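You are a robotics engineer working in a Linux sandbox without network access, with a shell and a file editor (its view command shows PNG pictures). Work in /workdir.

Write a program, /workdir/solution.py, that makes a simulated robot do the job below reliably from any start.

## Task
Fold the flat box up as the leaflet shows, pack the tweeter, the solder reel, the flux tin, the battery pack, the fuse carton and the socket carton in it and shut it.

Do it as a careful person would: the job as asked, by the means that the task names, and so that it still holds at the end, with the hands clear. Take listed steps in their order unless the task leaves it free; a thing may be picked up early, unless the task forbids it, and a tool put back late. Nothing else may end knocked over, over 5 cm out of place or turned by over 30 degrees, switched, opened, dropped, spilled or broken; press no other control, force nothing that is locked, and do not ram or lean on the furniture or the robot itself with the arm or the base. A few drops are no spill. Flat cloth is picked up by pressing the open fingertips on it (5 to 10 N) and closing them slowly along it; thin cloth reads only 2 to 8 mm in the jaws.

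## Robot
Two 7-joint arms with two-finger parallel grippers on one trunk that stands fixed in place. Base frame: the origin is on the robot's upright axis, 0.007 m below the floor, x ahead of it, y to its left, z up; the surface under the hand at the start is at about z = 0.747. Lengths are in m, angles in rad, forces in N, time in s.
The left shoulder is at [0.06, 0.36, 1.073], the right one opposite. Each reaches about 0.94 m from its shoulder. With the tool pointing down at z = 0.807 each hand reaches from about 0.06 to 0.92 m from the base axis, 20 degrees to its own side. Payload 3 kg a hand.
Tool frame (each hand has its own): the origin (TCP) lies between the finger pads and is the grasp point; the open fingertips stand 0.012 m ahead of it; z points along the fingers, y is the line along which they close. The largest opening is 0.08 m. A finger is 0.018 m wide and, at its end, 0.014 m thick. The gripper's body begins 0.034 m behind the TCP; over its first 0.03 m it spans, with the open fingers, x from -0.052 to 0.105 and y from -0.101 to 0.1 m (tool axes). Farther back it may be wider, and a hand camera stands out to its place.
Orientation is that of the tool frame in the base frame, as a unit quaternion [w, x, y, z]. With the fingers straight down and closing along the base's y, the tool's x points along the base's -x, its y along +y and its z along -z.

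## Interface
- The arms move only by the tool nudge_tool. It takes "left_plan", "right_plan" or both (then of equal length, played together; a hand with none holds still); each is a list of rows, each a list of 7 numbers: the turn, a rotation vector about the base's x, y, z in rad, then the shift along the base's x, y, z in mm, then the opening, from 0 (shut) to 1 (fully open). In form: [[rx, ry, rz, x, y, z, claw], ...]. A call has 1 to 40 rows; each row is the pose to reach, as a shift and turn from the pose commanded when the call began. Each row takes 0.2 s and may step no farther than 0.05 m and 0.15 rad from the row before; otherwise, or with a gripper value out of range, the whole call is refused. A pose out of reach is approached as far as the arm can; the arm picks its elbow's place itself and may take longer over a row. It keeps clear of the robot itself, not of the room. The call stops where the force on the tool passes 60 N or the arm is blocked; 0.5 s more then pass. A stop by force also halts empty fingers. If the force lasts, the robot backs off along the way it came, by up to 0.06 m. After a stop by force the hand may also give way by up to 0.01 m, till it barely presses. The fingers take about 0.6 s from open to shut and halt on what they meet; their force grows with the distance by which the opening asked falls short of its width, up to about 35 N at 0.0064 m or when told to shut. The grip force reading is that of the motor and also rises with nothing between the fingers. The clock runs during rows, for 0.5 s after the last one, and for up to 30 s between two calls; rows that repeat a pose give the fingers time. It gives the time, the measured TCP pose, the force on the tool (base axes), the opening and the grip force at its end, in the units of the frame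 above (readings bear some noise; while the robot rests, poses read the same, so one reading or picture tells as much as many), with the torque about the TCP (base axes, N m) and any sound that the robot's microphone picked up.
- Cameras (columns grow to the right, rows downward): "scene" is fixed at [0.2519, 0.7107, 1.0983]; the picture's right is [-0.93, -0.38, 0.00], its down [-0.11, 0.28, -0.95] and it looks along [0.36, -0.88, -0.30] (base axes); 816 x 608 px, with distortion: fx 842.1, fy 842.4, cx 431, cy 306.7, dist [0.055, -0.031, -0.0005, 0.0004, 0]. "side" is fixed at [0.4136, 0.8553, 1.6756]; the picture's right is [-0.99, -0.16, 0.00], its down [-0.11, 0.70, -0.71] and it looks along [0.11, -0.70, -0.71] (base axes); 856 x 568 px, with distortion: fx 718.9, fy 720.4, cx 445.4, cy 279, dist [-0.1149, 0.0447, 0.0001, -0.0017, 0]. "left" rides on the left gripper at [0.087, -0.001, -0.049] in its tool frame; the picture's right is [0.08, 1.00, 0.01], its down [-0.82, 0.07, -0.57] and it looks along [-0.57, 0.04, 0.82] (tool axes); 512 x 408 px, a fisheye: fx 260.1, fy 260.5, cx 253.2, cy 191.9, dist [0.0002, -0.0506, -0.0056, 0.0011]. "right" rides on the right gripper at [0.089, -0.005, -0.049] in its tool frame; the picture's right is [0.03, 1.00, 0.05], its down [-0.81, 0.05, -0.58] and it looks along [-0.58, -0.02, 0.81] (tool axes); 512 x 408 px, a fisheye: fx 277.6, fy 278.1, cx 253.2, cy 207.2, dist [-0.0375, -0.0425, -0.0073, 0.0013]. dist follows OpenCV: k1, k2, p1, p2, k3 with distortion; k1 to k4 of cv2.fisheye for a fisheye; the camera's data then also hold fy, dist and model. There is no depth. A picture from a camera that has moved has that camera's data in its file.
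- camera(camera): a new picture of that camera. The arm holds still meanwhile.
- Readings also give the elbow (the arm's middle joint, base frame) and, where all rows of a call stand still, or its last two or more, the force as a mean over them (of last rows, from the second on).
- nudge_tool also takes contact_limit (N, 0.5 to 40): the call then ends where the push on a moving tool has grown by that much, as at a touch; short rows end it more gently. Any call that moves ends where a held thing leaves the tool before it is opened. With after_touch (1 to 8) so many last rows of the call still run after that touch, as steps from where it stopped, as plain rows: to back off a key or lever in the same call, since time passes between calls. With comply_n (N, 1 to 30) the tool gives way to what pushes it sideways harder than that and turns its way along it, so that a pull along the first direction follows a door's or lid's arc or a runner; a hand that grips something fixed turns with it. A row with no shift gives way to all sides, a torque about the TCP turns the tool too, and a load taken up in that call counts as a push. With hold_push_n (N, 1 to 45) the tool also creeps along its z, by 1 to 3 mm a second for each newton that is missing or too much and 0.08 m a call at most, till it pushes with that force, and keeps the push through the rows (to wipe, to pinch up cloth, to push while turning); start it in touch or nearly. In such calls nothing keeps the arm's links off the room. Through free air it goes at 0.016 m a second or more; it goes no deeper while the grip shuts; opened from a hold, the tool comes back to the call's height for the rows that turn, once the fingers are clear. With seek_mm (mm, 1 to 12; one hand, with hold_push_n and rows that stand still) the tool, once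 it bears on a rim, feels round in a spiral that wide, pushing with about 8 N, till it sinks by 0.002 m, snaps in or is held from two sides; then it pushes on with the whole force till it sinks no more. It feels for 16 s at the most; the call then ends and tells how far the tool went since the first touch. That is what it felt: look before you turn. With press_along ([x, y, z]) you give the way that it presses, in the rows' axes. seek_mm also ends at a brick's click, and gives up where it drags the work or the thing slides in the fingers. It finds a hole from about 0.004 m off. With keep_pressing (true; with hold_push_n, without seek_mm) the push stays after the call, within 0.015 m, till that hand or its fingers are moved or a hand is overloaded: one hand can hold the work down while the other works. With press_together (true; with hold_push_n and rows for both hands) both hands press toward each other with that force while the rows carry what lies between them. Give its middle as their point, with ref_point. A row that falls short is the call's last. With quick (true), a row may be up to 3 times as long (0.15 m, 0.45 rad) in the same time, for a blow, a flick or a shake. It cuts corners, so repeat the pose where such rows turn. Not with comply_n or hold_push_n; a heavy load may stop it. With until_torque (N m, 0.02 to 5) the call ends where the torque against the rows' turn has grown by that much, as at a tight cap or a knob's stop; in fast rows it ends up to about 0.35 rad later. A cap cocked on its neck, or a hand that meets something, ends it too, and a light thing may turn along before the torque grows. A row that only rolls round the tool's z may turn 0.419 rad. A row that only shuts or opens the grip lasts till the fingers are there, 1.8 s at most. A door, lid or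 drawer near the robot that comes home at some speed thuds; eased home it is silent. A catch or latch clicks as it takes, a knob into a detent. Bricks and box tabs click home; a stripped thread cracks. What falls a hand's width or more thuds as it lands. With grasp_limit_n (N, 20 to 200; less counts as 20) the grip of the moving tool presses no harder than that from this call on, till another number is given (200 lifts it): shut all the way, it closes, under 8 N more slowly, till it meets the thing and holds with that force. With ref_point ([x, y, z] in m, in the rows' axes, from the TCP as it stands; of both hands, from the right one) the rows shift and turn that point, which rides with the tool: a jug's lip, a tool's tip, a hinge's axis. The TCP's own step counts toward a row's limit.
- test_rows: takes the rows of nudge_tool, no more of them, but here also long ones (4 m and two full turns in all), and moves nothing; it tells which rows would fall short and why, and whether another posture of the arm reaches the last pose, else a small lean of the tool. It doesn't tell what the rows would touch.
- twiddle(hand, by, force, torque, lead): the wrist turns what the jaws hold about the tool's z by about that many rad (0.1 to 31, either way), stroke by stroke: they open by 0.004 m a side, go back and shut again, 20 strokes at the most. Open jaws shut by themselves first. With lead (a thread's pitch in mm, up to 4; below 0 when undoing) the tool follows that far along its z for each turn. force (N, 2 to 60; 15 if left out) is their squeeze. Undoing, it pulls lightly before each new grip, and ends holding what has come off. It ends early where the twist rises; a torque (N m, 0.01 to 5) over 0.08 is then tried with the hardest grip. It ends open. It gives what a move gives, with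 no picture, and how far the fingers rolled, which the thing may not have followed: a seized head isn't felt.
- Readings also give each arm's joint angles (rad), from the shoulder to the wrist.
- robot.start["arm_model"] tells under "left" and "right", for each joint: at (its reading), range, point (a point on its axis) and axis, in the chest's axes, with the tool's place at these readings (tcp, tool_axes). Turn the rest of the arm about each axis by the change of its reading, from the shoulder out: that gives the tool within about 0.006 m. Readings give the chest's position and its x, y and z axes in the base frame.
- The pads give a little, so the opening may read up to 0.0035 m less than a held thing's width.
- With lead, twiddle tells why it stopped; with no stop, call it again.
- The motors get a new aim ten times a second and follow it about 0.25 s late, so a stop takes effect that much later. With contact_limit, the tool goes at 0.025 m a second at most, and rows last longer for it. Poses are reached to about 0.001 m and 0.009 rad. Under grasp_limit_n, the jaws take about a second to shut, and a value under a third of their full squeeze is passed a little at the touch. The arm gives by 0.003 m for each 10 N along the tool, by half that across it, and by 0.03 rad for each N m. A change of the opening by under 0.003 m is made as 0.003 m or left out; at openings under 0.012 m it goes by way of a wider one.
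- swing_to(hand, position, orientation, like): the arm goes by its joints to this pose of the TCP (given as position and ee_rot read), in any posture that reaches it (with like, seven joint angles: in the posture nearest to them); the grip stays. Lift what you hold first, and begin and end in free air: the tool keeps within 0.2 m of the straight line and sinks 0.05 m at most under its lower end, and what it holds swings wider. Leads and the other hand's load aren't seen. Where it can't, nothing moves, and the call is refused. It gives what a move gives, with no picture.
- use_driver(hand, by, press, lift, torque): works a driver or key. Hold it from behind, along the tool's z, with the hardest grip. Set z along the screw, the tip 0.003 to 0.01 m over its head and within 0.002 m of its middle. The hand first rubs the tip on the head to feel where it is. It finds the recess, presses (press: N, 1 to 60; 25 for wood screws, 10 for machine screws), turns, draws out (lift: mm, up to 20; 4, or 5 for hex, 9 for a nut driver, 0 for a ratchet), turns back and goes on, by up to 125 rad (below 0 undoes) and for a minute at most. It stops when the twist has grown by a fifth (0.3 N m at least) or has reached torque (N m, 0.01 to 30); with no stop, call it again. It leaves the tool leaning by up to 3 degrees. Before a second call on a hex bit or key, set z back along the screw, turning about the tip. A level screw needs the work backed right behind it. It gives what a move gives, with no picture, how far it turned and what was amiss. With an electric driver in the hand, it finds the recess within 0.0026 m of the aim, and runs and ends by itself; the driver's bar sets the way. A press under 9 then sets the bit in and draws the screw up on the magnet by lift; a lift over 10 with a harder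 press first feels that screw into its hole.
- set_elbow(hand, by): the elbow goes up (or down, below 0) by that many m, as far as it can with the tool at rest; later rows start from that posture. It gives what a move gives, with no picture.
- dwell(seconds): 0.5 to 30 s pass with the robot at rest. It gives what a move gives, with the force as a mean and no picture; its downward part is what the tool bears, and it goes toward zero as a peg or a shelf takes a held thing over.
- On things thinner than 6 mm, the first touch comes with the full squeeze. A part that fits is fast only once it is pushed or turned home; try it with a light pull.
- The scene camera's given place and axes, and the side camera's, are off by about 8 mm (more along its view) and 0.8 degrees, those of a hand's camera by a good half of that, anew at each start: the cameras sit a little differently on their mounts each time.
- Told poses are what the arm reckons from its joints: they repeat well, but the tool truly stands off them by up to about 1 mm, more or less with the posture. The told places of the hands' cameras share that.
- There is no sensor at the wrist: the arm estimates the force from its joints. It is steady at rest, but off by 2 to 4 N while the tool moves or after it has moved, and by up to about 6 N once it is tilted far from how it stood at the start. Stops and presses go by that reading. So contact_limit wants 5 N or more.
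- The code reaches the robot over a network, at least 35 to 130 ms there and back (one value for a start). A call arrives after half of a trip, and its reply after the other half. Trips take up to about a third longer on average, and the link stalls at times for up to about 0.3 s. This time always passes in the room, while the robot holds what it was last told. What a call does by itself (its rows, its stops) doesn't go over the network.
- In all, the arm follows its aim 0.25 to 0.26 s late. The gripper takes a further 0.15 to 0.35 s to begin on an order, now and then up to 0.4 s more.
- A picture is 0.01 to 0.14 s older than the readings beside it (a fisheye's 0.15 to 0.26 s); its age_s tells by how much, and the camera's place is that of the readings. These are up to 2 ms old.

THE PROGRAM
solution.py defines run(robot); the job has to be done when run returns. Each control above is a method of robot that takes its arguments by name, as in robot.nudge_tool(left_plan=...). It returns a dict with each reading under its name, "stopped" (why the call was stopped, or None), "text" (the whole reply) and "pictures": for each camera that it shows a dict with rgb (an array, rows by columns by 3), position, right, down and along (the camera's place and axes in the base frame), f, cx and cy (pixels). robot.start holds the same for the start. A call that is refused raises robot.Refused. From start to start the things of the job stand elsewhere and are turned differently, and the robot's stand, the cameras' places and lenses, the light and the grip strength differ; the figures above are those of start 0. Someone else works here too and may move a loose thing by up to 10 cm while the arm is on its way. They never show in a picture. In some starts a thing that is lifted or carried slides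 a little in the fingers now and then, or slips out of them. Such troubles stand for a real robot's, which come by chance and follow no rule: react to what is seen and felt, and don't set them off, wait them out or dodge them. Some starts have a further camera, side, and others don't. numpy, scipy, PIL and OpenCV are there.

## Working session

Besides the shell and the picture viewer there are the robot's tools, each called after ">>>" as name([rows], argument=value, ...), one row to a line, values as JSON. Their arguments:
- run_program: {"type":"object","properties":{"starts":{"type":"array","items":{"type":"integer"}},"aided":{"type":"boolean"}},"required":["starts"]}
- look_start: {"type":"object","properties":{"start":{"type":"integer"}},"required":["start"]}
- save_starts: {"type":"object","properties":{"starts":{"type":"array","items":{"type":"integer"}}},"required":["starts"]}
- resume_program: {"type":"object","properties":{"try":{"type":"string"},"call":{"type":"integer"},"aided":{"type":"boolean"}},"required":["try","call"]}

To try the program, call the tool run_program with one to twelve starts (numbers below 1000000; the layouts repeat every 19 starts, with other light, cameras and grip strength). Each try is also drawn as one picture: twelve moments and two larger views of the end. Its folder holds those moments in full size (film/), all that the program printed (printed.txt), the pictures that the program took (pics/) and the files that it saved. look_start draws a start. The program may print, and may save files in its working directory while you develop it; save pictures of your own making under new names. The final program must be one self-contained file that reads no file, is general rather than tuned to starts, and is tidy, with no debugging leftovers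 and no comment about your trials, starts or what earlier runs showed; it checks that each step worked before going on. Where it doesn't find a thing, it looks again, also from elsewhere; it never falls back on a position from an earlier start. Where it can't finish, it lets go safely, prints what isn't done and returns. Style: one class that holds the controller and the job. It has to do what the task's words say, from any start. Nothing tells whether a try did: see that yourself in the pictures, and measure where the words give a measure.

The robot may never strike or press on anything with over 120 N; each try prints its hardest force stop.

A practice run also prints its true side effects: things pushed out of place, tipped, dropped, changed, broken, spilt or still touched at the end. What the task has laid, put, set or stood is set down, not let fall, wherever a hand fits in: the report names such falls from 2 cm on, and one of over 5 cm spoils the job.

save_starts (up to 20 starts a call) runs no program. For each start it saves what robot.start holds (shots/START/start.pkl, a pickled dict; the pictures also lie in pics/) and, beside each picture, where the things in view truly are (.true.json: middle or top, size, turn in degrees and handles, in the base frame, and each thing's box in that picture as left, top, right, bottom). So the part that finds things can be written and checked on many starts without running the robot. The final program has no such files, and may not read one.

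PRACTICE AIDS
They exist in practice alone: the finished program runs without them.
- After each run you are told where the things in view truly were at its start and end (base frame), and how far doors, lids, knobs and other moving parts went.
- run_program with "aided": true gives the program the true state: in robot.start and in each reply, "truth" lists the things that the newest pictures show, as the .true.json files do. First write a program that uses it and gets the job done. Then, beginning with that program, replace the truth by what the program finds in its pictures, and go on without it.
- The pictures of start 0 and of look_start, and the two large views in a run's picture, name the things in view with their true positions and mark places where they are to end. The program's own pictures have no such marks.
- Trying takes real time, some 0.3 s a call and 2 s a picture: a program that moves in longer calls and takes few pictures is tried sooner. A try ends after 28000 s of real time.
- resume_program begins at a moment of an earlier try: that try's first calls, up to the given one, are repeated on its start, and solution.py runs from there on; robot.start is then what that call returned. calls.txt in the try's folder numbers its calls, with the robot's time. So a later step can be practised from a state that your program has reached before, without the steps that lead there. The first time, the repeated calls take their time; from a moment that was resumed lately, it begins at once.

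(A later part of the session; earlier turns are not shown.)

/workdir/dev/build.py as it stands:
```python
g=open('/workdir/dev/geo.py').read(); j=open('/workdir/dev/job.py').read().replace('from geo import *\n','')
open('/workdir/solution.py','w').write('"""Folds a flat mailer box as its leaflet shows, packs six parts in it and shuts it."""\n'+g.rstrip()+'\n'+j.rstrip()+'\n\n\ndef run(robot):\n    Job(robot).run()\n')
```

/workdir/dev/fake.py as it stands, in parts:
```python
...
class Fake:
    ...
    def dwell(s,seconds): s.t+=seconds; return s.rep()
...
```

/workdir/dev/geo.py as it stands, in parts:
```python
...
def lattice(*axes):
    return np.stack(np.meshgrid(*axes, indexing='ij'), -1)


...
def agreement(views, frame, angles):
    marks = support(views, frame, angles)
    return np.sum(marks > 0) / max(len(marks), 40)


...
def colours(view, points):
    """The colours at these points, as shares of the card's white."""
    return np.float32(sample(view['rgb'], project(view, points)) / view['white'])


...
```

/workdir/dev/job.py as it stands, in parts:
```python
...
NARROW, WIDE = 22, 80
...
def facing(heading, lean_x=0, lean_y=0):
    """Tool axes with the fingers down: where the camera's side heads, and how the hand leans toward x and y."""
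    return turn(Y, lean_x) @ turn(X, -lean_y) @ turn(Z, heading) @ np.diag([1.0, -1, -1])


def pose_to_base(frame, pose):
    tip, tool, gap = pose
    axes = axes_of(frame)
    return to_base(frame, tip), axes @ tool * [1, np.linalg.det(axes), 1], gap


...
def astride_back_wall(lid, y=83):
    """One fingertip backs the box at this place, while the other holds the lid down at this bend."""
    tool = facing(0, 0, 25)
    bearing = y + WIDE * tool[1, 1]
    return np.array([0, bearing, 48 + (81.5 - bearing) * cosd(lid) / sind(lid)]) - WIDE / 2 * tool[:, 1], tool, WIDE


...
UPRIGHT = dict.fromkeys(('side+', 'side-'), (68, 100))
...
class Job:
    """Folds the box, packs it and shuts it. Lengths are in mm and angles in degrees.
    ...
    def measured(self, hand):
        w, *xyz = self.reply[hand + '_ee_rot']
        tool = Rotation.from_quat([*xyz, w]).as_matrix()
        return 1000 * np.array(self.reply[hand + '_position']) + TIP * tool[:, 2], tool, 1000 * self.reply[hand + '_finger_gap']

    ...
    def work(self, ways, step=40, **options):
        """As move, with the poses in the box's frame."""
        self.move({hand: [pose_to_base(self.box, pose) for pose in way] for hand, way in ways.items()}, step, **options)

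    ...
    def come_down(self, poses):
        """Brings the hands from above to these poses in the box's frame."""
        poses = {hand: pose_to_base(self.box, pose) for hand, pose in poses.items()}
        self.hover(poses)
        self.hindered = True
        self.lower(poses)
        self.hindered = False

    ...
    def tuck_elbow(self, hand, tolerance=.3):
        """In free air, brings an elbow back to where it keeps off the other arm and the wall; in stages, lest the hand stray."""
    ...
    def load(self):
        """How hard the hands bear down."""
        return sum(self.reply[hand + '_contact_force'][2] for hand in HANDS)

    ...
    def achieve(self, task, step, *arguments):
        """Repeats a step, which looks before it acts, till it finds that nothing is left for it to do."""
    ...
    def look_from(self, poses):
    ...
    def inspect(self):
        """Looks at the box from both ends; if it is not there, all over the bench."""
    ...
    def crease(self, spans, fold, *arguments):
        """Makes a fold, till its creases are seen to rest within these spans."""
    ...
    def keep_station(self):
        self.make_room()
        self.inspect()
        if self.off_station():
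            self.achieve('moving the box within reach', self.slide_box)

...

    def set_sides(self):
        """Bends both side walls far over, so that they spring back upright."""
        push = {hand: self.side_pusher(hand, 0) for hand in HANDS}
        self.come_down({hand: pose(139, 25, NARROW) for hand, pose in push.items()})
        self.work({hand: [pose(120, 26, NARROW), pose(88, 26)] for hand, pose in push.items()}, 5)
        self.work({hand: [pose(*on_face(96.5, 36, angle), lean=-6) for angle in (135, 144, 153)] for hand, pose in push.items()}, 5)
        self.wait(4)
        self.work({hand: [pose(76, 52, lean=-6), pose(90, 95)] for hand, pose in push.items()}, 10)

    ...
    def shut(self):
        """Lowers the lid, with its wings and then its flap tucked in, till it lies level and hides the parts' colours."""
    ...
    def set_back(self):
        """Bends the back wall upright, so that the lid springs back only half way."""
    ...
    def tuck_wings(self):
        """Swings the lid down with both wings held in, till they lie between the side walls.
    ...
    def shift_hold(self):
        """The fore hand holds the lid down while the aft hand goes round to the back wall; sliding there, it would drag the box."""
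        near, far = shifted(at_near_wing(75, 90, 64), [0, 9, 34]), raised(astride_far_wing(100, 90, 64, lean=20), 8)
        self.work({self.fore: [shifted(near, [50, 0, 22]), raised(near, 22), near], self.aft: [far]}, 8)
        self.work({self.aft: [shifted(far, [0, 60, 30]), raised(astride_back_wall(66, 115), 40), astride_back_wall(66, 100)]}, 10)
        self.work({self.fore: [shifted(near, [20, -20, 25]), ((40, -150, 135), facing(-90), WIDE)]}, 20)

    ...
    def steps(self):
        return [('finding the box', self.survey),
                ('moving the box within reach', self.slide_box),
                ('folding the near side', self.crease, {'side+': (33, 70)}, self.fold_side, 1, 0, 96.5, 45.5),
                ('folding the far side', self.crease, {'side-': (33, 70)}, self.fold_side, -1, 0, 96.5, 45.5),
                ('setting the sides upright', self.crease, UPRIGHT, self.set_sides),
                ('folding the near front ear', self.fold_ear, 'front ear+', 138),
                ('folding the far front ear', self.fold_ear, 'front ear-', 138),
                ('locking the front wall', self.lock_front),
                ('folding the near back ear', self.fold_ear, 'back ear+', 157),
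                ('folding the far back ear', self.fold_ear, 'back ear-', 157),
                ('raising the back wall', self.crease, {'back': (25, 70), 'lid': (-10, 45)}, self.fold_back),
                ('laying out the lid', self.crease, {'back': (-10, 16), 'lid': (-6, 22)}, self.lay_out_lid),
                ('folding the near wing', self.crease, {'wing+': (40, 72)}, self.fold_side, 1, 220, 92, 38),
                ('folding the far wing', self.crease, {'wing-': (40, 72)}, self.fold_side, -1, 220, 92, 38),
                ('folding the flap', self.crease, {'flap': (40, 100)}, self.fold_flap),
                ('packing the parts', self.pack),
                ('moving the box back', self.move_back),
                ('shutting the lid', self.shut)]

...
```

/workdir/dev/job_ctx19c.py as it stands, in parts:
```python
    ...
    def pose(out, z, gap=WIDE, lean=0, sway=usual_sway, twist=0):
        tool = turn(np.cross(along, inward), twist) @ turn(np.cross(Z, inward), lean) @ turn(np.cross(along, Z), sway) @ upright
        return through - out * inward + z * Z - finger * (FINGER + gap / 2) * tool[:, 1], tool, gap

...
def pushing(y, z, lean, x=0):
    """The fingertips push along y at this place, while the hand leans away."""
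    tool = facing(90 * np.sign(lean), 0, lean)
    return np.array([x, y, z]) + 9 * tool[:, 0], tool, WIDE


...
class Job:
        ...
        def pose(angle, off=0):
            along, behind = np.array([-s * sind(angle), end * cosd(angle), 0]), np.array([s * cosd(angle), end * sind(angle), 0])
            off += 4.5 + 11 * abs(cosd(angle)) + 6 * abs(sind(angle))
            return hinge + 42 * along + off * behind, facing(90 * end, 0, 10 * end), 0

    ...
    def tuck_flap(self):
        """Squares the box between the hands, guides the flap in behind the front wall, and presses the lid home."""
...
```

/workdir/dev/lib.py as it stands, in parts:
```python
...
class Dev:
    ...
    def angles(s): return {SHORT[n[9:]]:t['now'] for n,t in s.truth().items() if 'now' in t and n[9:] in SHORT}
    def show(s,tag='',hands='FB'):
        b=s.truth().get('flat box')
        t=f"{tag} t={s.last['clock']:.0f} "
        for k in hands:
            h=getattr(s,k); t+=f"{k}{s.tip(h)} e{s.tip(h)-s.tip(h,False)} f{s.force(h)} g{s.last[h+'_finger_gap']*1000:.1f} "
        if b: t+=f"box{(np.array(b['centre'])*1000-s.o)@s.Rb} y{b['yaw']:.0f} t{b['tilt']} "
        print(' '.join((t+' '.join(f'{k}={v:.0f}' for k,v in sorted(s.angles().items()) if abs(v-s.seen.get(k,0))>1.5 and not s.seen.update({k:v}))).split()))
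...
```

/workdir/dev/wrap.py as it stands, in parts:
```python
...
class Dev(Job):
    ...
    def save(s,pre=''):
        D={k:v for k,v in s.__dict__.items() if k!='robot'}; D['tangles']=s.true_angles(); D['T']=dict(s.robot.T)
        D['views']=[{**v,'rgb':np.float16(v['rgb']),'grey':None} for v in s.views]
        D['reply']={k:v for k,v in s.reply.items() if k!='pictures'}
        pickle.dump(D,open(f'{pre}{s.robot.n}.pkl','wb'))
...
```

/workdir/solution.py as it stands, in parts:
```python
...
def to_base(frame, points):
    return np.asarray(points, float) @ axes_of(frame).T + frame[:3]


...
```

View /workdir/runs/158_start26605/film.png

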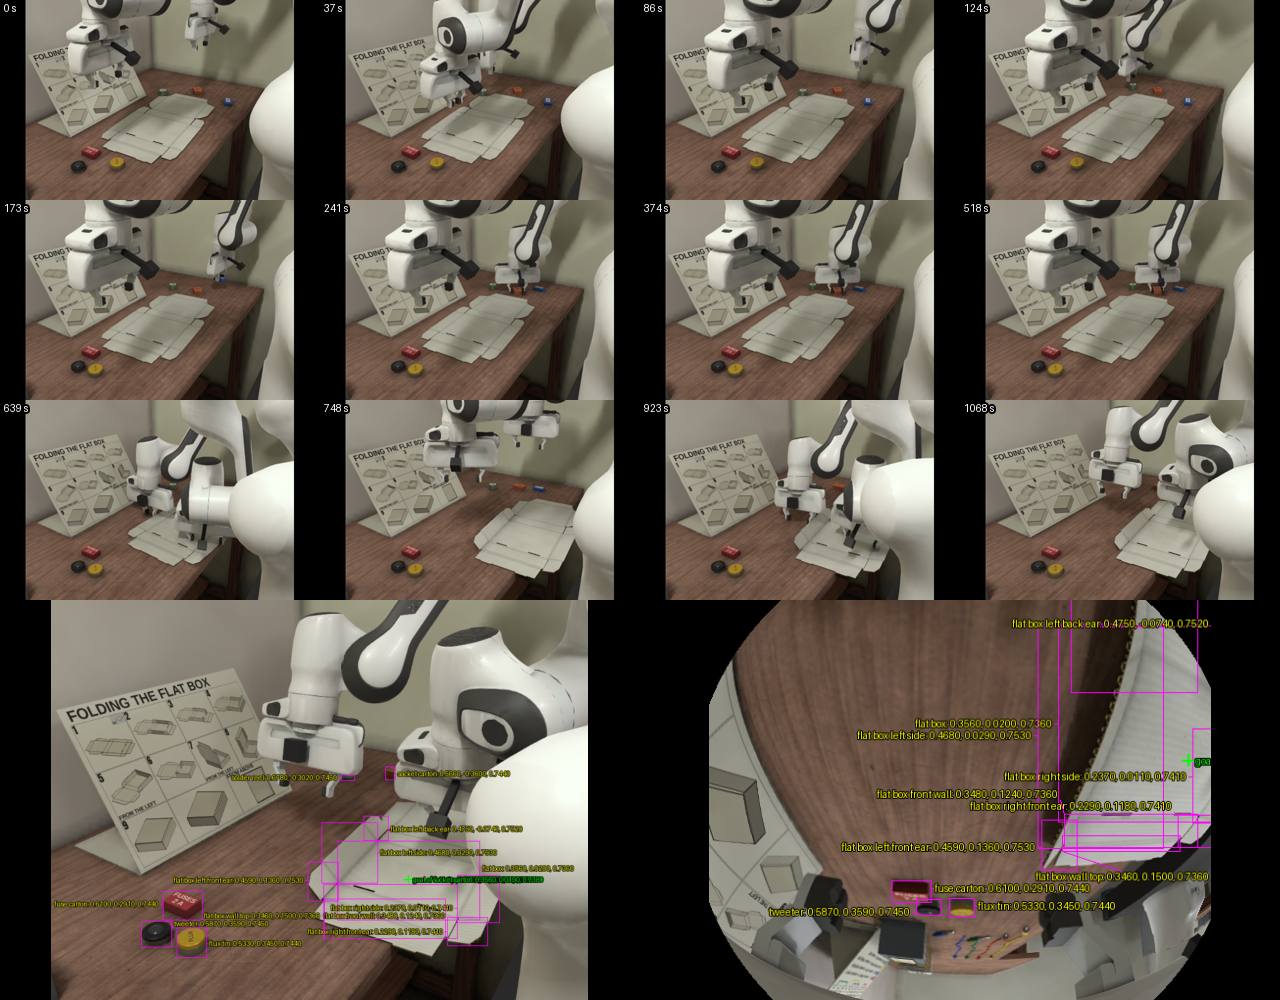

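```bash
cd /workdir && awk '/def gauge_height/{p=1} /def take\(/{p=0} p' solution.py | sed -n '14,200p'; ls runs/158_start26605/pics | grep png | sed 's/.png//; s/_left/l/; s/_right/r/' | sort -n | tr '\n' ' '
```

```text
                return self.rise()
        raise RuntimeError('the blank was not felt')

    def survey(self):
        """Finds the blank, which also serves to calibrate the cameras, charts the bench and finds the parts."""
        views = self.look_around(next(self.vantages))
        self.box = find_box(views[2:], IN_REACH, self.angles, (220, 300), np.arange(-90, 270, 6))
        self.box = fit_box(views, self.box, self.angles, calibrate=True)[0]
        if agreement(views, self.box, self.angles) < .75:
            raise RuntimeError('the flat box was not found')
        self.fore, self.aft = HANDS if cosd(self.box[3]) < 0 else HANDS[::-1]
        self.gauge_height()
        self.box = fit_box(views, self.box, self.angles, calibrate=True, level=False, reaches=(6, 4, 3))[0]
        card = to_base(self.box, lattice(np.linspace(-80, 80, 9), np.linspace(-160, 260, 20), [CARD])[:, :, 0])
        for k, hand in enumerate(HANDS):
            self.whites[hand][:] = np.nanmedian([sample(view['rgb'], project(view, card)) for view in views[k::2]], axis=(0, 1, 2))
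        self.wood, self.bench, self.heights = chart_bench(views, self.box)
        self.spot_parts(views)
        self.sight_all()
        self.station = self.work_place()
        return True

    def spot_parts(self, views, ruled_out=()):
        """Notes the rough places of the parts that are not known exactly."""
        free = (morph(self.heights >= TALL, cv2.MORPH_DILATE, 9) == 0) & (to_frame(self.bench, CELLS)[..., 0] < -10)
        free &= (CELLS[..., 0] < 960) & (abs(CELLS[..., 1]) < 620)
        for place in ruled_out:
            free &= apart(CELLS, place) > 30
        for name, place in find_parts(views, self.wood, free, self.box[2]).items():
            if name not in self.parts or self.parts[name][1] is ROUGH_SIZE:
                self.parts[name] = np.r_[place, 180], ROUGH_SIZE

    def inspect(self):
        """Looks at the box from both ends; if it is not there, all over the bench."""
        self.views = self.views or self.look_from(
            {self.fore: pose_to_base(self.box, ((min(20, self.box[0] - 495), -140, 220), facing(-60), WIDE)),
             self.aft: pose_to_base(self.box, ((-45, 240, 240), facing(95), WIDE))})
        if not (self.locate(self.views, 0) or self.locate(self.views, 128)):
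            self.locate(self.look_around(), 320)
            raise RuntimeError('the box is not where it was')

    def locate(self, views, span):
        """Updates the box's place, searching within this span, and how far the fold at hand has got."""
        shapes = [{**self.angles, **outcome} for outcome in [{}, *self.outcomes]]
        loose = sorted(set(['lid'] * bool(self.angles['lid'])).union(*self.outcomes))
        frames = [find_box(views, self.box, shape, (span, span), np.arange(-48, 49, 6)) if span else self.box for shape in shapes]
        for _ in range(2):
            frame, angles = max((fit_box(views, *guess, loose) for guess in zip(frames, shapes)), key=lambda fit: support(views, *fit).sum())
            frames = [frame] * len(shapes)
        if agreement(views, frame, angles) > (.5 if span else .75):
            self.box, self.angles = frame, angles
            return True

    def close_up(self, hand, place):
        """Looks down on this place from close by, with the other hand out of the way."""
        def over(point):
            reach, home = from_shoulder(hand, point)
            x, y, _ = to_frame(self.bench, SHOULDERS[hand] - turn(Z, home)[:, 0] * np.clip(reach + 20, 300, 785))
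            return to_base(self.bench, [x, min(y, -135), 130]), facing(home), WIDE

        other = HANDS[hand == 'left']
        self.move({other: [(SHOULDERS[other] * .95 + [380, 0, self.box[2] + 250], facing(180), WIDE)], hand: [over(self.aim[hand][0])]})
        return self.look_from({hand: over(place)})[0]

    def refit(self, view, name, span):
        """Updates a part's frame and size, if it shows in this picture within the span of where it was."""
        others = [place for other, (place, _) in self.parts.items() if other != name]
        found = fit_part(view, name, self.parts[name][0], self.wood, others, span)
        if found:
            self.parts[name] = found
        return bool(found)

    def sight(self, name):
        """Finds a part exactly, and its neighbours: where it was, else in the box, else anywhere. Returns the hand that is over it.

        Two views have to agree on its place, which they do not for a likeness of it that stands higher.
        """
        tried, guesses = [], [self.box]
        for k in range(10):
            if name not in self.parts and guesses:
                self.parts[name] = guesses.pop(), ROUGH_SIZE
            if name not in self.parts:
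                self.spot_parts(self.look_around(k % 3 * 60), tried)
            if name not in self.parts:
                continue
            place, size = self.parts[name]
            hand = HANDS[int(place[1] < 0)]
            view = self.close_up(hand, place)
            tried.append(place)
            if not self.refit(view, name, 135):
                del self.parts[name]
                continue
            self.heights[(apart(CELLS, place) < 48) & (self.heights < TALL)] = 0
            if apart(self.parts[name][0], place) < (25 if size is ROUGH_SIZE else 10):
                for other, (at, _) in self.parts.items():
                    if other != name and apart(at, place) < 110:
                        self.refit(view, other, 55)
                return hand
        raise RuntimeError(f'the {name} was not found')

    def sight_all(self):
        for name in self.loose:
            self.achieve(f'finding the {name}', self.sight, name)
        self.hindered = False

000_scene 000_side 000l 000r 007l 008r 016l 017r 025l 026r 060l 071r 079l 083r 088l 091r 096l 097r 103r 119r 126l 136l 139l 142r 166r 171r 367r 371l 372r 391l 392r 418l 419r 445l 446r 461l 462r 482l 483r 497l 498r 519l 520r 534l 535r 558l 559r 572l 573r 595l 596r 612l 613r 638l 639r 654l 655r 680l 681r 
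```

```bash
cd /workdir && python - <<'E'
from PIL import Image, ImageDraw
import glob,os
fs=['runs/158_start26605/pics/%s.png'%n for n in('391_left','418_left','445_left')]
g=sorted(glob.glob('runs/158_start24701/pics/*.png'),key=lambda f:int(os.path.basename(f).split('_')[0])); print([os.path.basename(f) for f in g[-8:]])
fs+=g[-2:]+[sorted(glob.glob('runs/158_start24701/film/*.png'))[-1]]
W=Image.new('RGB',(3*450,2*358))
for i,f in enumerate(fs):
    im=Image.open(f).convert('RGB')
    if 'film' in f: im=im.crop((220,130,420,290))
    im=im.resize((450,358),Image.LANCZOS); ImageDraw.Draw(im).text((4,4),os.path.basename(f),fill=(255,255,0)); W.paste(im,(i%3*450,i//3*358))
W.save('dev/f158.png')
E
awk '/def shut\(/{p=1} /# -+ the job/{p=0} p' solution.py
```

```text
['1212_right.png', '1214_left.png', '1236_left.png', '1237_right.png', '1239_left.png', '1261_left.png', '1262_right.png', '1264_left.png']
    def shut(self):
        """Lowers the lid, with its wings and then its flap tucked in, till it lies level and hides the parts' colours."""
        self.inspect()
        level = self.angles['back'] + self.angles['lid'] > 172 and agreement(self.views, self.box, self.angles) > .82
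        view, = self.look_from({self.fore: pose_to_base(self.box, ((0, -20, 245), facing(-60), WIDE))})
        floor = to_base(self.box, lattice(np.arange(-80, 81, 4), np.arange(0, 61, 4), [18])[:, :, 0])
        if np.mean(np.ptp(np.nan_to_num(colours(view, floor)), axis=2) > .15) > .02 or self.angles['back'] < 60:
            self.keep_station()
            self.set_back()
            self.tuck_wings()
            self.shift_hold()
        elif level and self.proud < 2:
            return True
        else:
            self.work({self.fore: [pushing(-160, 160, -20)]})
            self.come_down({self.aft: astride_back_wall(66, 100)})
        self.tuck_flap()

    def set_back(self):
        """Bends the back wall upright, so that the lid springs back only half way."""
        arc = [at_lid_end(slope, 154.6, 17 - slope / 24) for slope in range(0, 118, 9)]
        self.grip_front_wall()
        self.come_down({self.aft: pushing(315, 10, 18, -100)})
        self.work({self.fore: [raised(on_front_wall(), -4)]})
        self.outcomes = LID_STATES
        self.work({self.aft: arc}, 12)
        self.wait(4)
        self.work({self.aft: arc[:4:-1]}, 20)

    def tuck_wings(self):
        """Swings the lid down with both wings held in, till they lie between the side walls.

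        They are clamped where the lid rests, and led so far forward that the back wall stands even if the box slides along.
        """
        def both(*bends):
            return {hand: [shifted(pose(85, *bend), np.interp(sum(bend), (95, 118), (0, -24)) * Y) for bend in bends]
                    for hand, pose in ((self.fore, at_near_wing), (self.aft, astride_far_wing))}

        def clamping():
            return np.subtract(self.reply[self.fore + '_contact_force'], self.reply[self.aft + '_contact_force']) @ axes_of(self.box)[:, 0]

        rest, free = (44, max(12, self.angles['lid'] - 3)), opened(on_front_wall(), 30)
        swing = [bend for bend in ((55, 20), (66, 29), (76, 34), (82, 36)) if sum(bend) > sum(rest)] + [(92, 38)]
        self.work({self.aft: [astride_far_wing(122, 38, 10, 135), astride_far_wing(122, *rest)]}, 12)
        self.work({self.fore: [free] * 4 + [raised(free, 50), ((0, -150, 110), facing(-90), WIDE)]}, 20, grasp_limit_n=200)
        self.tuck_elbow(self.fore)
        self.work({self.fore: [((150, -100, 120), facing(-100, 15), WIDE), at_near_wing(135, 66, 29), at_near_wing(128, *rest)]})
        try:
            slack = clamping()
            self.work(both(rest), 4)
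            if clamping() < slack + 5:
                raise RuntimeError('the wings were missed')
            self.work(both(*swing), 8)
            for bend in np.linspace((92, 41), (90, 64), 9):
                if self.load() < 18:
                    self.work(both(bend), 4)
        finally:
            self.part_hands(axes_of(self.box) @ [45, 0, 0], axes_of(self.box) @ [-15, 0, 8])
        self.box = np.r_[to_base(self.box, -23 * Y), self.box[3]]

    def shift_hold(self):
        """The fore hand holds the lid down while the aft hand goes round to the back wall; sliding there, it would drag the box."""
        near, far = shifted(at_near_wing(75, 90, 64), [0, 9, 34]), raised(astride_far_wing(100, 90, 64, lean=20), 8)
        self.work({self.fore: [shifted(near, [50, 0, 22]), raised(near, 22), near], self.aft: [far]}, 8)
        self.work({self.aft: [shifted(far, [0, 60, 30]), raised(astride_back_wall(66, 115), 40), astride_back_wall(66, 100)]}, 10)
        self.work({self.fore: [shifted(near, [20, -20, 25]), ((40, -150, 135), facing(-90), WIDE)]}, 20)

    def tuck_flap(self):
        """Squares the box between the hands, guides the flap in behind the front wall, and presses the lid home."""
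        self.work({self.fore: [pushing(-150, 135, -20)]})
        self.tuck_elbow(self.fore)
        self.work({self.fore: [pushing(y, z, -30) for y, z in ((-145, 80), (-125, 39), (-84, 39))]}, 8)
        self.work({self.aft: [astride_back_wall(70)]}, 5)
        self.work({self.fore: [pushing(-120, 45, -30)] + [pushing(y, z, -35) for y, z in ((-120, 88), (-92, 82), (-64, 65))]}, 6)
        self.work({self.aft: [astride_back_wall(81)], self.fore: [pushing(-65, 61, -35)]}, 4)
        self.work({self.fore: [pushing(-100, 65, -35), pushing(-215, 110, -1)]}, 20)
        self.work({self.aft: [astride_back_wall(93)]}, 4)
        self.wait(4)
        self.proud = self.measured(self.aft)[0][2] - self.box[2] - astride_back_wall(90)[0][2]
        self.work({self.aft: [astride_back_wall(85), astride_back_wall(80, 100)]}, 4)
        self.rise()
```

View /workdir/dev/f158.png

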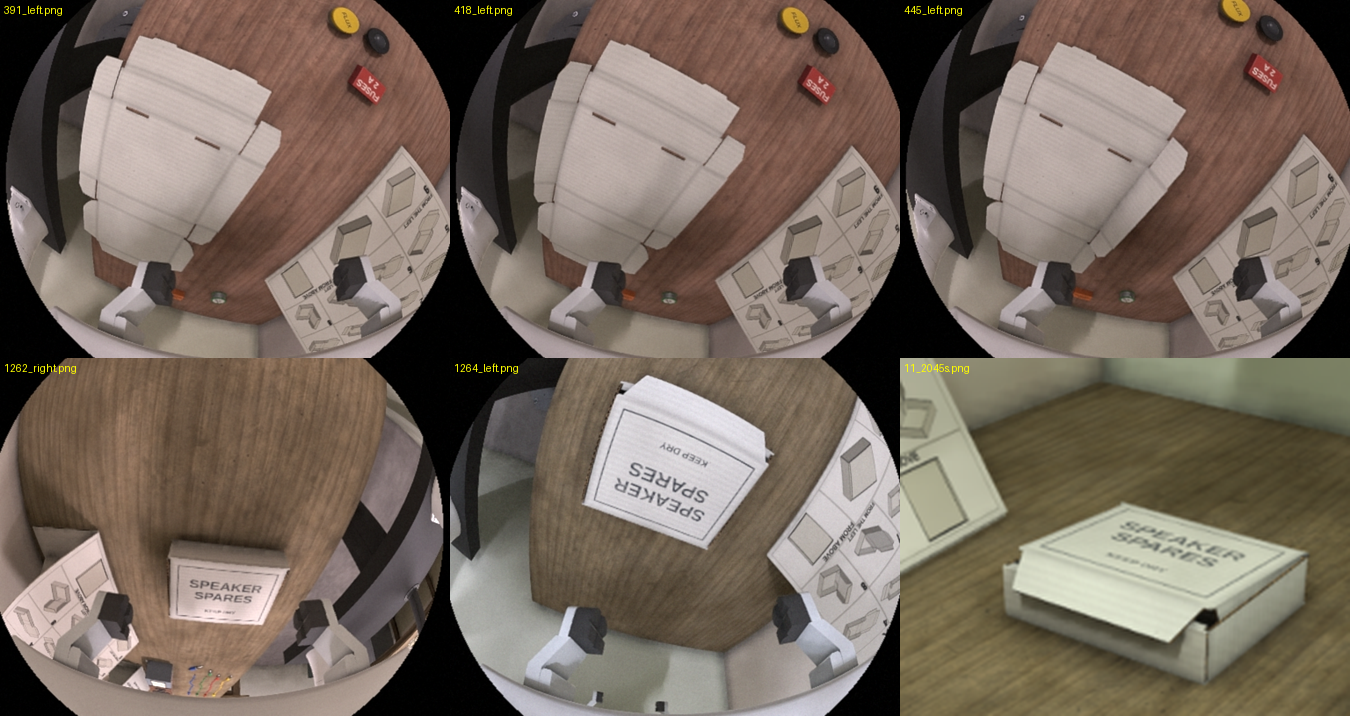

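```bash
cd /workdir && python - <<'E'
p='dev/job.py'; s=open(p).read()
s=s.replace('''    def set_sides(self):''','''    def stand_sides(self):
        """Sets the side walls upright. One that has not come up may lie too low for the fingers, and is folded anew."""
        if self.made:
            self.inspect()
            for s, name in zip((1, -1), UPRIGHT):
                if self.angles[name] < 60:
                    self.made = False
                    self.achieve('folding a side anew', self.crease, {name: (33, 70)}, self.fold_side, s, 0, 96.5, 45.5)
        return self.crease(UPRIGHT, self.set_sides)

    def set_sides(self):''')
s=s.replace("('setting the sides upright', self.crease, UPRIGHT, self.set_sides),","('setting the sides upright', self.stand_sides),")
open(p,'w').write(s)
E
grep camera runs/158_start24701/calls.txt | tail -13 | awk '{printf "%s ",$1}'; echo; awk '$1>1115 && $1<1148' runs/158_start24701/calls.txt | tr '\n' ';' | sed 's/ s nudge_tool//g'; echo; for f in colours pushing astride_back_wall on_lid; do awk "/^def $f\(/{p=1;print;next} /^def |^class /{p=0} p" solution.py | grep -v '^$'; done; awk '/def fold_flap/{p=1} /# -+ pack/{p=0} p' solution.py; grep -n "'flap'" dev/geo.py | cut -c1-200
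```

```text
1093 1115 1116 1118 1140 1141 1143 1165 1166 1168 1190 1191 1193 
1116 1900.7 s camera;1117 1903.6;1118 1903.7 s camera;1119 1905.2 s swing_to;1120 1906.8;1121 1908.2;1122 1909.8;1123 1911.0;1124 1912.0;1125 1913.7;1126 1914.5;1127 1915.9 s swing_to;1128 1920.5;1129 1921.8;1130 1927.6;1131 1929.0;1132 1931.4;1133 1932.8;1134 1937.4 s dwell;1135 1939.5;1136 1941.9;1137 1943.7;1138 1945.1;1139 1946.5;1140 1946.5 s camera;1141 1946.6 s camera;1142 1949.7;1143 1949.8 s camera;1144 1951.4 s swing_to;1145 1953.0;1146 1954.5;1147 1956.1;
def colours(view, points):
    """The colours at these points, as shares of the card's white."""
    return np.float32(sample(view['rgb'], project(view, points)) / view['white'])
def pushing(y, z, lean, x=0):
    """The fingertips push along y at this place, while the hand leans away."""
    tool = facing(90 * np.sign(lean), 0, lean)
    return np.array([x, y, z]) + 9 * tool[:, 0], tool, WIDE
def astride_back_wall(lid, y=83):
    """One fingertip backs the box at this place, while the other holds the lid down at this bend."""
    tool = facing(0, 0, 25)
    bearing = y + WIDE * tool[1, 1]
    return np.array([0, bearing, 48 + (81.5 - bearing) * cosd(lid) / sind(lid)]) - WIDE / 2 * tool[:, 1], tool, WIDE
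def on_lid(back, lid, along, inside):
    """y and z of a point that rides on the lid."""
    slope = back + lid
    return (81.5 + 45 * cosd(back) + along * cosd(slope) - inside * sind(slope),
            CARD / 2 + 45 * sind(back) + along * sind(slope) + inside * cosd(slope))
    def fold_flap(self):
        """Folds the lid's flap only so far that it will spring against the front wall, and so hold the lid shut."""
        push, hold = pusher(0, -35 * X), (np.array([-10, 150, CARD + 2]), facing(-90, 0, -12), WIDE)
        self.work({self.aft: [push(327, 120, NARROW)]})
        self.tuck_elbow(self.aft)
        self.pin(self.fore, hold)
        self.raise_edge(self.aft, push, 279.6, 39.4)
        self.spread(self.aft)
        arc = [push(*on_face(279.6, 31, angle)) for angle in (70, 90, 110, 125)]
        self.work({self.aft: [push(292, 22), *arc]}, 4)
        self.work({self.fore: [raised(hold, 20), ((-10, 120, 90), *hold[1:]), ((0, -40, 90), *hold[1:])]}, 15)
        self.work({self.aft: arc[::-1] + [push(305, 35), push(305, 80)]}, 8)

67:            'flap': ('lid', band((88.5, 279.6), (76.5, 319)))}
```

```bash
cd /workdir && grep -c "def stand_sides" dev/job.py; cmp solution.py dev/sol_158.py; grep camera runs/158_start24701/calls.txt | tail -24 | awk '{printf "%s ",$1}'
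cat > dev/flap.py <<'E'
import sys; sys.path.insert(0,'/workdir/dev')
from wrap import *
def setup(robot,n,**angles):
    j=Dev(robot); j.robot.n=n
    robot.start.update(robot.dwell(seconds=.5)) if False else None
    tip,tool,_=j.measured('left')
    R=tool@facing(-60).T
    j.box=np.r_[0,0,0,np.degrees(np.arctan2(R[1,0],R[0,0]))%360]; j.box[:3]=tip-to_base(j.box,np.array([0,-20,245.]))
    j.station=j.box.copy(); j.clicks=2; j.loose=(); j.keep_station=lambda:None
    j.bench=pickle.load(open(sorted(__import__('glob').glob('/workdir/runs/148_start96/[0-9]*.pkl'))[0],'rb'))['bench']
    j.angles.update({k:89. for k in (*job.LATCHED,'back ear+','back ear-')},**angles)
    return j
E
```

```text
1
1000 1005 1009 1010 1024 1025 1030 1033 1034 1089 1090 1093 1115 1116 1118 1140 1141 1143 1165 1166 1168 1190 1191 1193 
```

```bash
cd /workdir && awk '$1>1070 && $1<1086' runs/158_start24701/calls.txt | tr '\n' ';' | sed 's/ s nudge_tool//g'
cat > dev/flap.py <<'E'
import sys,glob; sys.path.insert(0,'/workdir/dev')
from wrap import *
def setup(robot,n,pose,**angles):
    j=Dev(robot); j.robot.n=n
    tip,tool,_=j.measured('left')
    R=tool@pose[1].T
    j.box=np.r_[0,0,0,np.degrees(np.arctan2(R[1,0],R[0,0]))%360]; j.box[:3]=tip-to_base(j.box,np.array(pose[0],float))
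    j.station=j.box.copy(); j.clicks=2; j.loose=(); j.outcomes=job.LID_STATES
    j.bench=pickle.load(open(sorted(glob.glob('/workdir/runs/148_start96/[0-9]*.pkl'))[0],'rb'))['bench']
    j.angles.update({k:89. for k in (*job.LATCHED,'back ear+','back ear-')},**angles); print(j.box)
    return j
E
cat > solution.py <<'E'
import sys; sys.path.insert(0,'/workdir/dev')
from flap import *
def run(robot):
    j=setup(robot,1075,pushing(-150,135,-20)); j.split=1; j.tuck_flap()
E
```

```text
1071 1806.6;1072 1808.4;1073 1812.6;1074 1816.2;1075 1818.4;1076 1820.7;1077 1822.1;1078 1826.7;1079 1828.0;1080 1833.8;1081 1835.2;1082 1837.6;1083 1838.9;1084 1843.5 s dwell;1085 1845.7;
```

```bash
cd /workdir && sed -i 's/1075/1077/' solution.py && cp solution.py dev/tflap.py
```

```text
(no output)
```

>>> resume_program(try="158_start24701", call=1077, aided=true)

```text
start 24701: the program ran to its end; ended at 1853 s after 17 calls; force stops 0; side effects: none; picture: runs/159_start24701/film.png
truly, at the start (base frame, m): flat box middle [0.558, 0.194, 0.75], turned 145.0 degrees; tweeter middle [0.531, -0.247, 0.758], turned -88.0 degrees; flat box inside top [0.557, 0.193, 0.751], turned 145.0 degrees; solder reel middle [0.562, 0.428, 0.758], turned -79.0 degrees; flux tin middle [0.453, -0.296, 0.757], turned -30.0 degrees; battery pack middle [0.378, 0.327, 0.756], turned 62.0 degrees; fuse carton middle [0.639, 0.432, 0.758], turned -68.0 degrees; socket carton middle [0.649, -0.369, 0.758], turned 143.0 degrees; flat box left lid wing middle [0.53, -0.037, 0.75], turned to 0.0 degrees (shut 90.0, open 0.0); flat box left back ear middle [0.597, 0.041, 0.75], turned to 0.0 degrees (shut 90.0, open 0.0); flat box right front ear middle [0.521, 0.35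, 0.75], turned to -0.0 degrees (shut 90.0, open 0.0); flat box wall top middle [0.632, 0.301, 0.75], turned to -0.0 degrees (shut 90.0, open 0.0); flat box front wall middle [0.617, 0.28, 0.75], turned to -0.0 degrees (shut 90.0, open 0.0); flat box inner wall middle [0.646, 0.322, 0.75], turned to 0.0 degrees (shut 90.0, open 0.0); flat box lid middle [0.442, 0.027, 0.75], turned to -0.0 degrees (shut 90.0, open 0.0); flat box lid flap middle [0.388, -0.051, 0.75], turned to 0.0 degrees (shut 90.0, open 0.0)
truly, at the end (base frame, m): flat box middle [0.558, 0.025, 0.75], turned -173.0 degrees; tweeter middle [0.564, -0.016, 0.761], turned -93.0 degrees; flat box inside top [0.558, 0.024, 0.751], turned -173.0 degrees; solder reel middle [0.611, -0.007, 0.761], turned -121.0 degrees; flux tin middle [0.512, -0.022, 0.76], turned -6.0 degrees; battery pack middle [0.553, 0.047, 0.759], turned 7.0 degrees; fuse carton middle [0.496, 0.042, 0.761], turned -172.0 degrees; socket carton middle [0.609, 0.055, 0.761], turned -173.0 degrees; flat box back wall middle [0.568, -0.056, 0.772], turned to 90.5 degrees (shut 90.0, open 0.0); flat box lid middle [0.558, 0.021, 0.795], turned to 89.6 degrees (shut 90.0, open 0.0); flat box right back ear middle [0.497, -0.061, 0.773], turned to 90.9 degrees (shut 90.0, open 0.0); flat box left back ear middle [0.638, -0.043, 0.773], turned to 91.3 degrees (shut 90.0, open 0.0); flat box right lid wing middle [0.466, 0.012, 0.777], turned to 87.4 degrees (shut 90.0, open 0.0); flat box left lid wing middle [0.65, 0.035, 0.777], turned to 87.4 degrees (shut 90.0, open 0.0); flat box right side middle [0.462, 0.013, 0.772], turned to 89.1 degrees (shut 90.0, open 0.0); flat box left side middle [0.654, 0.037, 0.772], turned to 89.1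 degrees (shut 90.0, open 0.0)
truly, parts that move: flat box left lid wing turns from 90 (shut) to 0 (open) degrees: 0 at the start, 0 to 104.4 on the way, 87.4 at the end; flat box left back ear turns from 90 (shut) to 0 (open) degrees: 0 at the start, -14.9 to 158.4 on the way, 91.3 at the end; flat box right front ear turns from 90 (shut) to 0 (open) degrees: -0 at the start, -15.4 to 140.8 on the way, 89.6 at the end; flat box wall top turns from 90 (shut) to 0 (open) degrees: -0 at the start, -0 to 99 on the way, 85.5 at the end; flat box front wall turns from 90 (shut) to 0 (open) degrees: -0 at the start, -0 to 93.7 on the way, 89.3 at the end; flat box inner wall turns from 90 (shut) to 0 (open) degrees: 0 at the start, 0 to 110 on the way, 93.6 at the end; flat box lid turns from 90 (shut) to 0 (open) degrees: -0 at the start, -0 to 89.6 on the way, 89.6 at the end; flat box lid flap turns from 90 (shut) to 0 (open) degrees: 0 at the start, 0 to 120.8 on the way, 95.1 at the end
[557.8  23.1 748.1 185.7]
```

```bash
cd /workdir && cp dev/sol_158.py solution.py; cat > dev/sh.sh <<'E'
sed -E 's/ [0-9]+s [a-z_<>]*:[0-9]*//; s/ g[78][0-9]//g; s/ (fe|be|s)[+-]=[0-9]*//g; s/ (to|in|fr)=[0-9]*//g; s/\[ /[/g'
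E
cat runs/159_start24701/log.txt | sh dev/sh.sh; echo; grep tuck_flap runs/148_start96/log.txt | head -6 | sh dev/sh.sh
```

```text
1078 l[0 -158 132] f[-0 -0 -1] b[-1 4 2] y5 ba=90 li=67 fl=64 w+=87 w-=87
1079 l[-0 -152 75] f[-1 -0 0] b[-1 3 2] y5
1080 l[0 -132 34] f[-2 -2 1] b[-1 3 2] y5
1081 l[0 -92 34] f[-1 -3 1] b[-1 3 2] y5
1082 r[0 47 57] f[1 4 -0] b[-0 0 2] y3 li=69
1083 l[0 -127 40] f[-0 1 1] b[-0 -1 2] y2
1084 l[0 -127 83] f[-0 -1 -0] b[-0 -2 2] y2
1085 l[-0 -99 77] f[-0 -1 0] b[-0 -2 2] y2
1086 l[-0 -71 59] f[-0 -4 1] b[-0 -1 2] y2 fl=112
1087 l[0 -73 56] f[-1 -2 0] r[-1 47 47] f[1 5 8] b[-1 -1 2] y2 li=77 fl=115
1088 l[1 -107 60] f[-1 0 1] r[-1 47 46] f[0 5 7] b[-1 -1 2] y2 fl=95
1089 l[-0 -224 110] f[-2 1 -1] b[-1 -1 2] y2
1090 r[-1 46 31] f[-2 1 6] b[-1 -1 2] y2 li=89
1091 b[-1 -1 2] y2
1092 r[0 46 37] f[-1 -1 -1] b[-0 -2 2] y1
1093 r[-0 63 40] f[0 1 0] b[-0 -2 2] y1
1094 l[-0 -224 110] f[-0 -0 -1] r[-0 63 110] f[0 -0 -1] b[-0 -2 2] y1

1328 l[-1 -159 133] f[-1 0 -1] b[-6 -4 2] y2
1329 l[0 -93 34] f[-1 -4 -1] b[-7 -1 2] y0 li=64
1330 r[0 48 57] f[1 4 2] b[-7 -1 2] y0 li=68
1331 l[0 -72 60] f[-1 -4 1] b[-7 -2 2] y0 fl=112
1332 l[0 -74 56] f[-1 -5 1] r[-1 49 46] f[-1 3 10] b[-8 -0 2] y0 ba=88 li=80 fl=107
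1333 l[0 -224 110] f[0 -1 0] b[-7 -2 2] y0 li=82
```

```bash
cd /workdir && python - <<'E'
p='dev/job.py'; s=open(p).read()
a=s.index("    def shut(self):"); b=s.index("    def set_back(self):")
s=s[:a]+'''    def shut(self):
        """Lowers the lid, with its wings and then its flap tucked in, till it lies level and neither the parts nor the flap show."""
        self.inspect()
        level = self.angles['back'] + self.angles['lid'] > 172 and agreement(self.views, self.box, self.angles) > .82
        view, = self.look_from({self.fore: pose_to_base(self.box, ((0, -20, 245), facing(-60), WIDE))})
        floor = to_base(self.box, lattice(np.arange(-80, 81, 4), np.arange(0, 61, 4), [18])[:, :, 0])
        if np.mean(np.ptp(np.nan_to_num(colours(view, floor)), axis=2) > .15) > .02 or self.angles['back'] < 60:
            self.proud = np.inf
            self.keep_station()
            self.set_back()
            self.tuck_wings()
            self.shift_hold()
        elif level and self.proud < 2 and not flap_shows(view, self.box):
            return True
        else:
            self.work({self.fore: [pushing(-160, 160, -20)]})
            self.come_down({self.aft: astride_back_wall(66, 100)})
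        self.tuck_flap()

'''+s[b:]
a=s.index("    def tuck_flap(self):"); b=s.index("        self.work({self.fore: [pushing(-100, 65, -35)")
s=s[:a]+'''    def tuck_flap(self):
        """Squares the box between the hands, guides the flap in behind the front wall, and presses the lid home.

        A lid that has been pressed down before does not spring up again, so its flap is scooped up over the wall.
        """
        if np.isfinite(self.proud):
            approach, guide = ((-125, 14, -20), (-112, 14, -20)), ((-97, 20, -20), (-85, 30, -28), (-84, 58, -32))
        else:
            approach, guide = ((-125, 39, -30), (-84, 39, -30)), ((-120, 45, -30), (-120, 88, -35), (-92, 82, -35))
        self.work({self.fore: [pushing(-150, 135, -20)]})
        self.tuck_elbow(self.fore)
        self.work({self.fore: [pushing(*at) for at in ((-145, 80, -30), *approach)]}, 8)
        self.work({self.aft: [astride_back_wall(70)]}, 5)
        self.work({self.fore: [pushing(*at) for at in (*guide, (-64, 65, -35))]}, 6)
        for lid, y in ((81, -65), (85, -72)):
            self.work({self.aft: [astride_back_wall(lid)], self.fore: [pushing(y, 61, -35)]}, 4)
'''+s[b:]
open(p,'w').write(s)
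p='dev/geo.py'; s=open(p).read()
a=s.index("def colours(view, points):"); b=s.index("\n\n\n",a)
s=s[:b]+'''


def flap_shows(view, frame):
    """Whether the strip before the front wall, seen from above, looks more like the lid than like the bench."""
    lid, strip, bench = (np.nanmedian(colours(view, to_base(frame, lattice(np.arange(-60, 61, 4), [y], [40])[:, :, 0])), axis=(0, 1))
                         for y in (-66, -91, -125))
    return np.linalg.norm(strip - lid) < np.linalg.norm(strip - bench)'''+s[b:]
open(p,'w').write(s)
E
cp dev/job.py dev/job_ctx19d.py
cat > solution.py <<'E'
import sys; sys.path.insert(0,'/workdir/dev')
from flap import *
def t(j): j.split=2; Job.tuck_flap(j); j.split=0; print('proud',j.proud)
Dev.tuck_flap=t
fs=job.flap_shows
job.flap_shows=lambda *a:print('shows',fs(*a)) or fs(*a)
def run(robot):
    job.ATTEMPTS=3
    j=setup(robot,1092,((0,-20,245),facing(-60)),back=89.,lid=80.,flap=66.,**{'wing+':87.,'wing-':87.})
    im=robot.camera(camera='left')['pictures']['left']['rgb'][30:190,190:320].reshape(-1,3); j.whites['left'][:]=np.percentile(im,70,axis=0)
    j.keep_station=lambda:sys.exit('wrong branch')
    try: j.go(17,18)
    except (RuntimeError,TimeoutError) as e: print(e)
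E
cp solution.py dev/tflap2.py
```

```text
(no output)
```

>>> resume_program(try="158_start24701", call=1092, aided=true)

```text
start 24701: the program crashed; ended at 1861 s after 5 calls; force stops 0; side effects: none; picture: runs/160_start24701/film.png
truly, at the start (base frame, m): flat box middle [0.558, 0.194, 0.75], turned 145.0 degrees; tweeter middle [0.531, -0.247, 0.758], turned -88.0 degrees; flat box inside top [0.557, 0.193, 0.751], turned 145.0 degrees; solder reel middle [0.562, 0.428, 0.758], turned -79.0 degrees; flux tin middle [0.453, -0.296, 0.757], turned -30.0 degrees; battery pack middle [0.378, 0.327, 0.756], turned 62.0 degrees; fuse carton middle [0.639, 0.432, 0.758], turned -68.0 degrees; socket carton middle [0.649, -0.369, 0.758], turned 143.0 degrees; flat box left lid wing middle [0.53, -0.037, 0.75], turned to 0.0 degrees (shut 90.0, open 0.0); flat box left back ear middle [0.597, 0.041, 0.75], turned to 0.0 degrees (shut 90.0, open 0.0); flat box right front ear middle [0.521, 0.35, 0.75], turned to -0.0 degrees (shut 90.0, open 0.0); flat box wall top middle [0.632, 0.301, 0.75], turned to -0.0 degrees (shut 90.0, open 0.0); flat box front wall middle [0.617, 0.28, 0.75], turned to -0.0 degrees (shut 90.0, open 0.0); flat box inner wall middle [0.646, 0.322, 0.75], turned to 0.0 degrees (shut 90.0, open 0.0); flat box lid middle [0.442, 0.027, 0.75], turned to -0.0 degrees (shut 90.0, open 0.0); flat box lid flap middle [0.388, -0.051, 0.75], turned to 0.0 degrees (shut 90.0, open 0.0)
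truly, at the end (base frame, m): flat box middle [0.558, 0.022, 0.75], turned -173.0 degrees; flat box inside top [0.559, 0.021, 0.751], turned -173.0 degrees; solder reel middle [0.612, -0.01, 0.761], turned -120.0 degrees; flux tin middle [0.513, -0.025, 0.76], turned -6.0 degrees; battery pack middle [0.553, 0.044, 0.759], turned 8.0 degrees; fuse carton middle [0.497, 0.039, 0.761], turned -172.0 degrees; socket carton middle [0.61, 0.053, 0.761], turned -173.0 degrees; flat box lid flap middle [0.548, 0.102, 0.806], turned to 49.8 degrees (shut 90.0, open 0.0); flat box wall top middle [0.548, 0.1, 0.795], turned to 85.5 degrees (shut 90.0, open 0.0); flat box front wall middle [0.548, 0.103, 0.772], turned to 89.4 degrees (shut 90.0, open 0.0); flat box lid middle [0.559, 0.014, 0.806], turned to 85.0 degrees (shut 90.0, open 0.0); flat box right lid wing middle [0.467, 0.007, 0.79], turned to 87.3 degrees (shut 90.0, open 0.0); flat box right side middle [0.462, 0.01, 0.772], turned to 89.1 degrees (shut 90.0, open 0.0); flat box left lid wing middle [0.651, 0.031, 0.79], turned to 87.1 degrees (shut 90.0, open 0.0); flat box left side middle [0.654, 0.035, 0.772], turned to 88.9 degrees (shut 90.0, open 0.0); flat box back wall middle [0.569, -0.06, 0.772], turned to 86.4 degrees (shut 90.0, open 0.0)
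truly, parts that move: flat box left lid wing turns from 90 (shut) to 0 (open) degrees: 0 at the start, 0 to 87.3 on the way, 87.1 at the end; flat box left back ear turns from 90 (shut) to 0 (open) degrees: 0 at the start, 0 to 0 on the way, 0 at the end; flat box right front ear turns from 90 (shut) to 0 (open) degrees: -0 at the start, -0 to 89.6 on the way, 89.6 at the end; flat box wall top turns from 90 (shut) to 0 (open) degrees: -0 at the start, -0 to 85.5 on the way, 85.5 at the end; flat box front wall turns from 90 (shut) to 0 (open) degrees: -0 at the start, -0 to 89.4 on the way, 89.4 at the end; flat box inner wall turns from 90 (shut) to 0 (open) degrees: 0 at the start, 0 to 0 on the way, 0 at the end; flat box lid turns from 90 (shut) to 0 (open) degrees: -0 at the start, -0 to 86.2 on the way, 85 at the end; flat box lid flap turns from 90 (shut) to 0 (open) degrees: 0 at the start, 0 to 110.5 on the way, 49.8 at the end
[559.4  22.  748.2 187.6]
Traceback (most recent call last):
  File "/workdir/dev/wrap.py", line 59, in go
    try: s.achieve(task,*a)
         ~~~~~~~~~^^^^^^^^^
  File "/workdir/dev/job.py", line 309, in achieve
    if step(*arguments):
       ~~~~^^^^^^^^^^^^
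  File "/workdir/dev/job.py", line 913, in shut
    self.inspect()
    ~~~~~~~~~~~~^^
  File "/workdir/dev/wrap.py", line 65, in inspect
    if new and s.views: s.save()
                        ~~~~~~^^
  File "/workdir/dev/wrap.py", line 53, in save
    pickle.dump(D,open(f'{pre}{s.robot.n}.pkl','wb'))
    ~~~~~~~~~~~^^^^^^^^^^^^^^^^^^^^^^^^^^^^^^^^^^^^^^
AttributeError: Can't get local object 'run.<locals>.<lambda>'

During handling of the above exception, another exception occurred:

Traceback (most recent call last):
  File "solution.py", line 12, in run
    try: j.go(17,18)
         ~~~~^^^^^^^
  File "/workdir/dev/wrap.py", line 60, in go
    finally: s.report(f'#{k}')
             ~~~~~~~~^^^^^^^^^
  File "/workdir/dev/wrap.py", line 71, in report
    s.save()
    ~~~~~~^^
  File "/workdir/dev/wrap.py", line 53, in save
    pickle.dump(D,open(f'{pre}{s.robot.n}.pkl','wb'))
    ~~~~~~~~~~~^^^^^^^^^^^^^^^^^^^^^^^^^^^^^^^^^^^^^^
AttributeError: Can't get local object 'run.<locals>.<lambda>'
```

```bash
cd /workdir && cp dev/sol_158.py solution.py; head -1 runs/160_start24701/log.txt | sh dev/sh.sh; grep tuck_flap runs/160_start24701/log.txt | head -24 | sh dev/sh.sh
```

```text
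1093 l[20 -140 220] f[-0 0 2] r[-44 240 240] f[1 2 -2] b[1 -0 2] y-1 li=85 fl=50 w-=87 w+=87 ba=86
```

```bash
cd /workdir && sed -i "s/    j.keep_station=lambda:sys.exit/    Dev.keep_station=lambda s:sys.exit/" dev/tflap2.py && cp dev/tflap2.py solution.py
```

```text
(no output)
```

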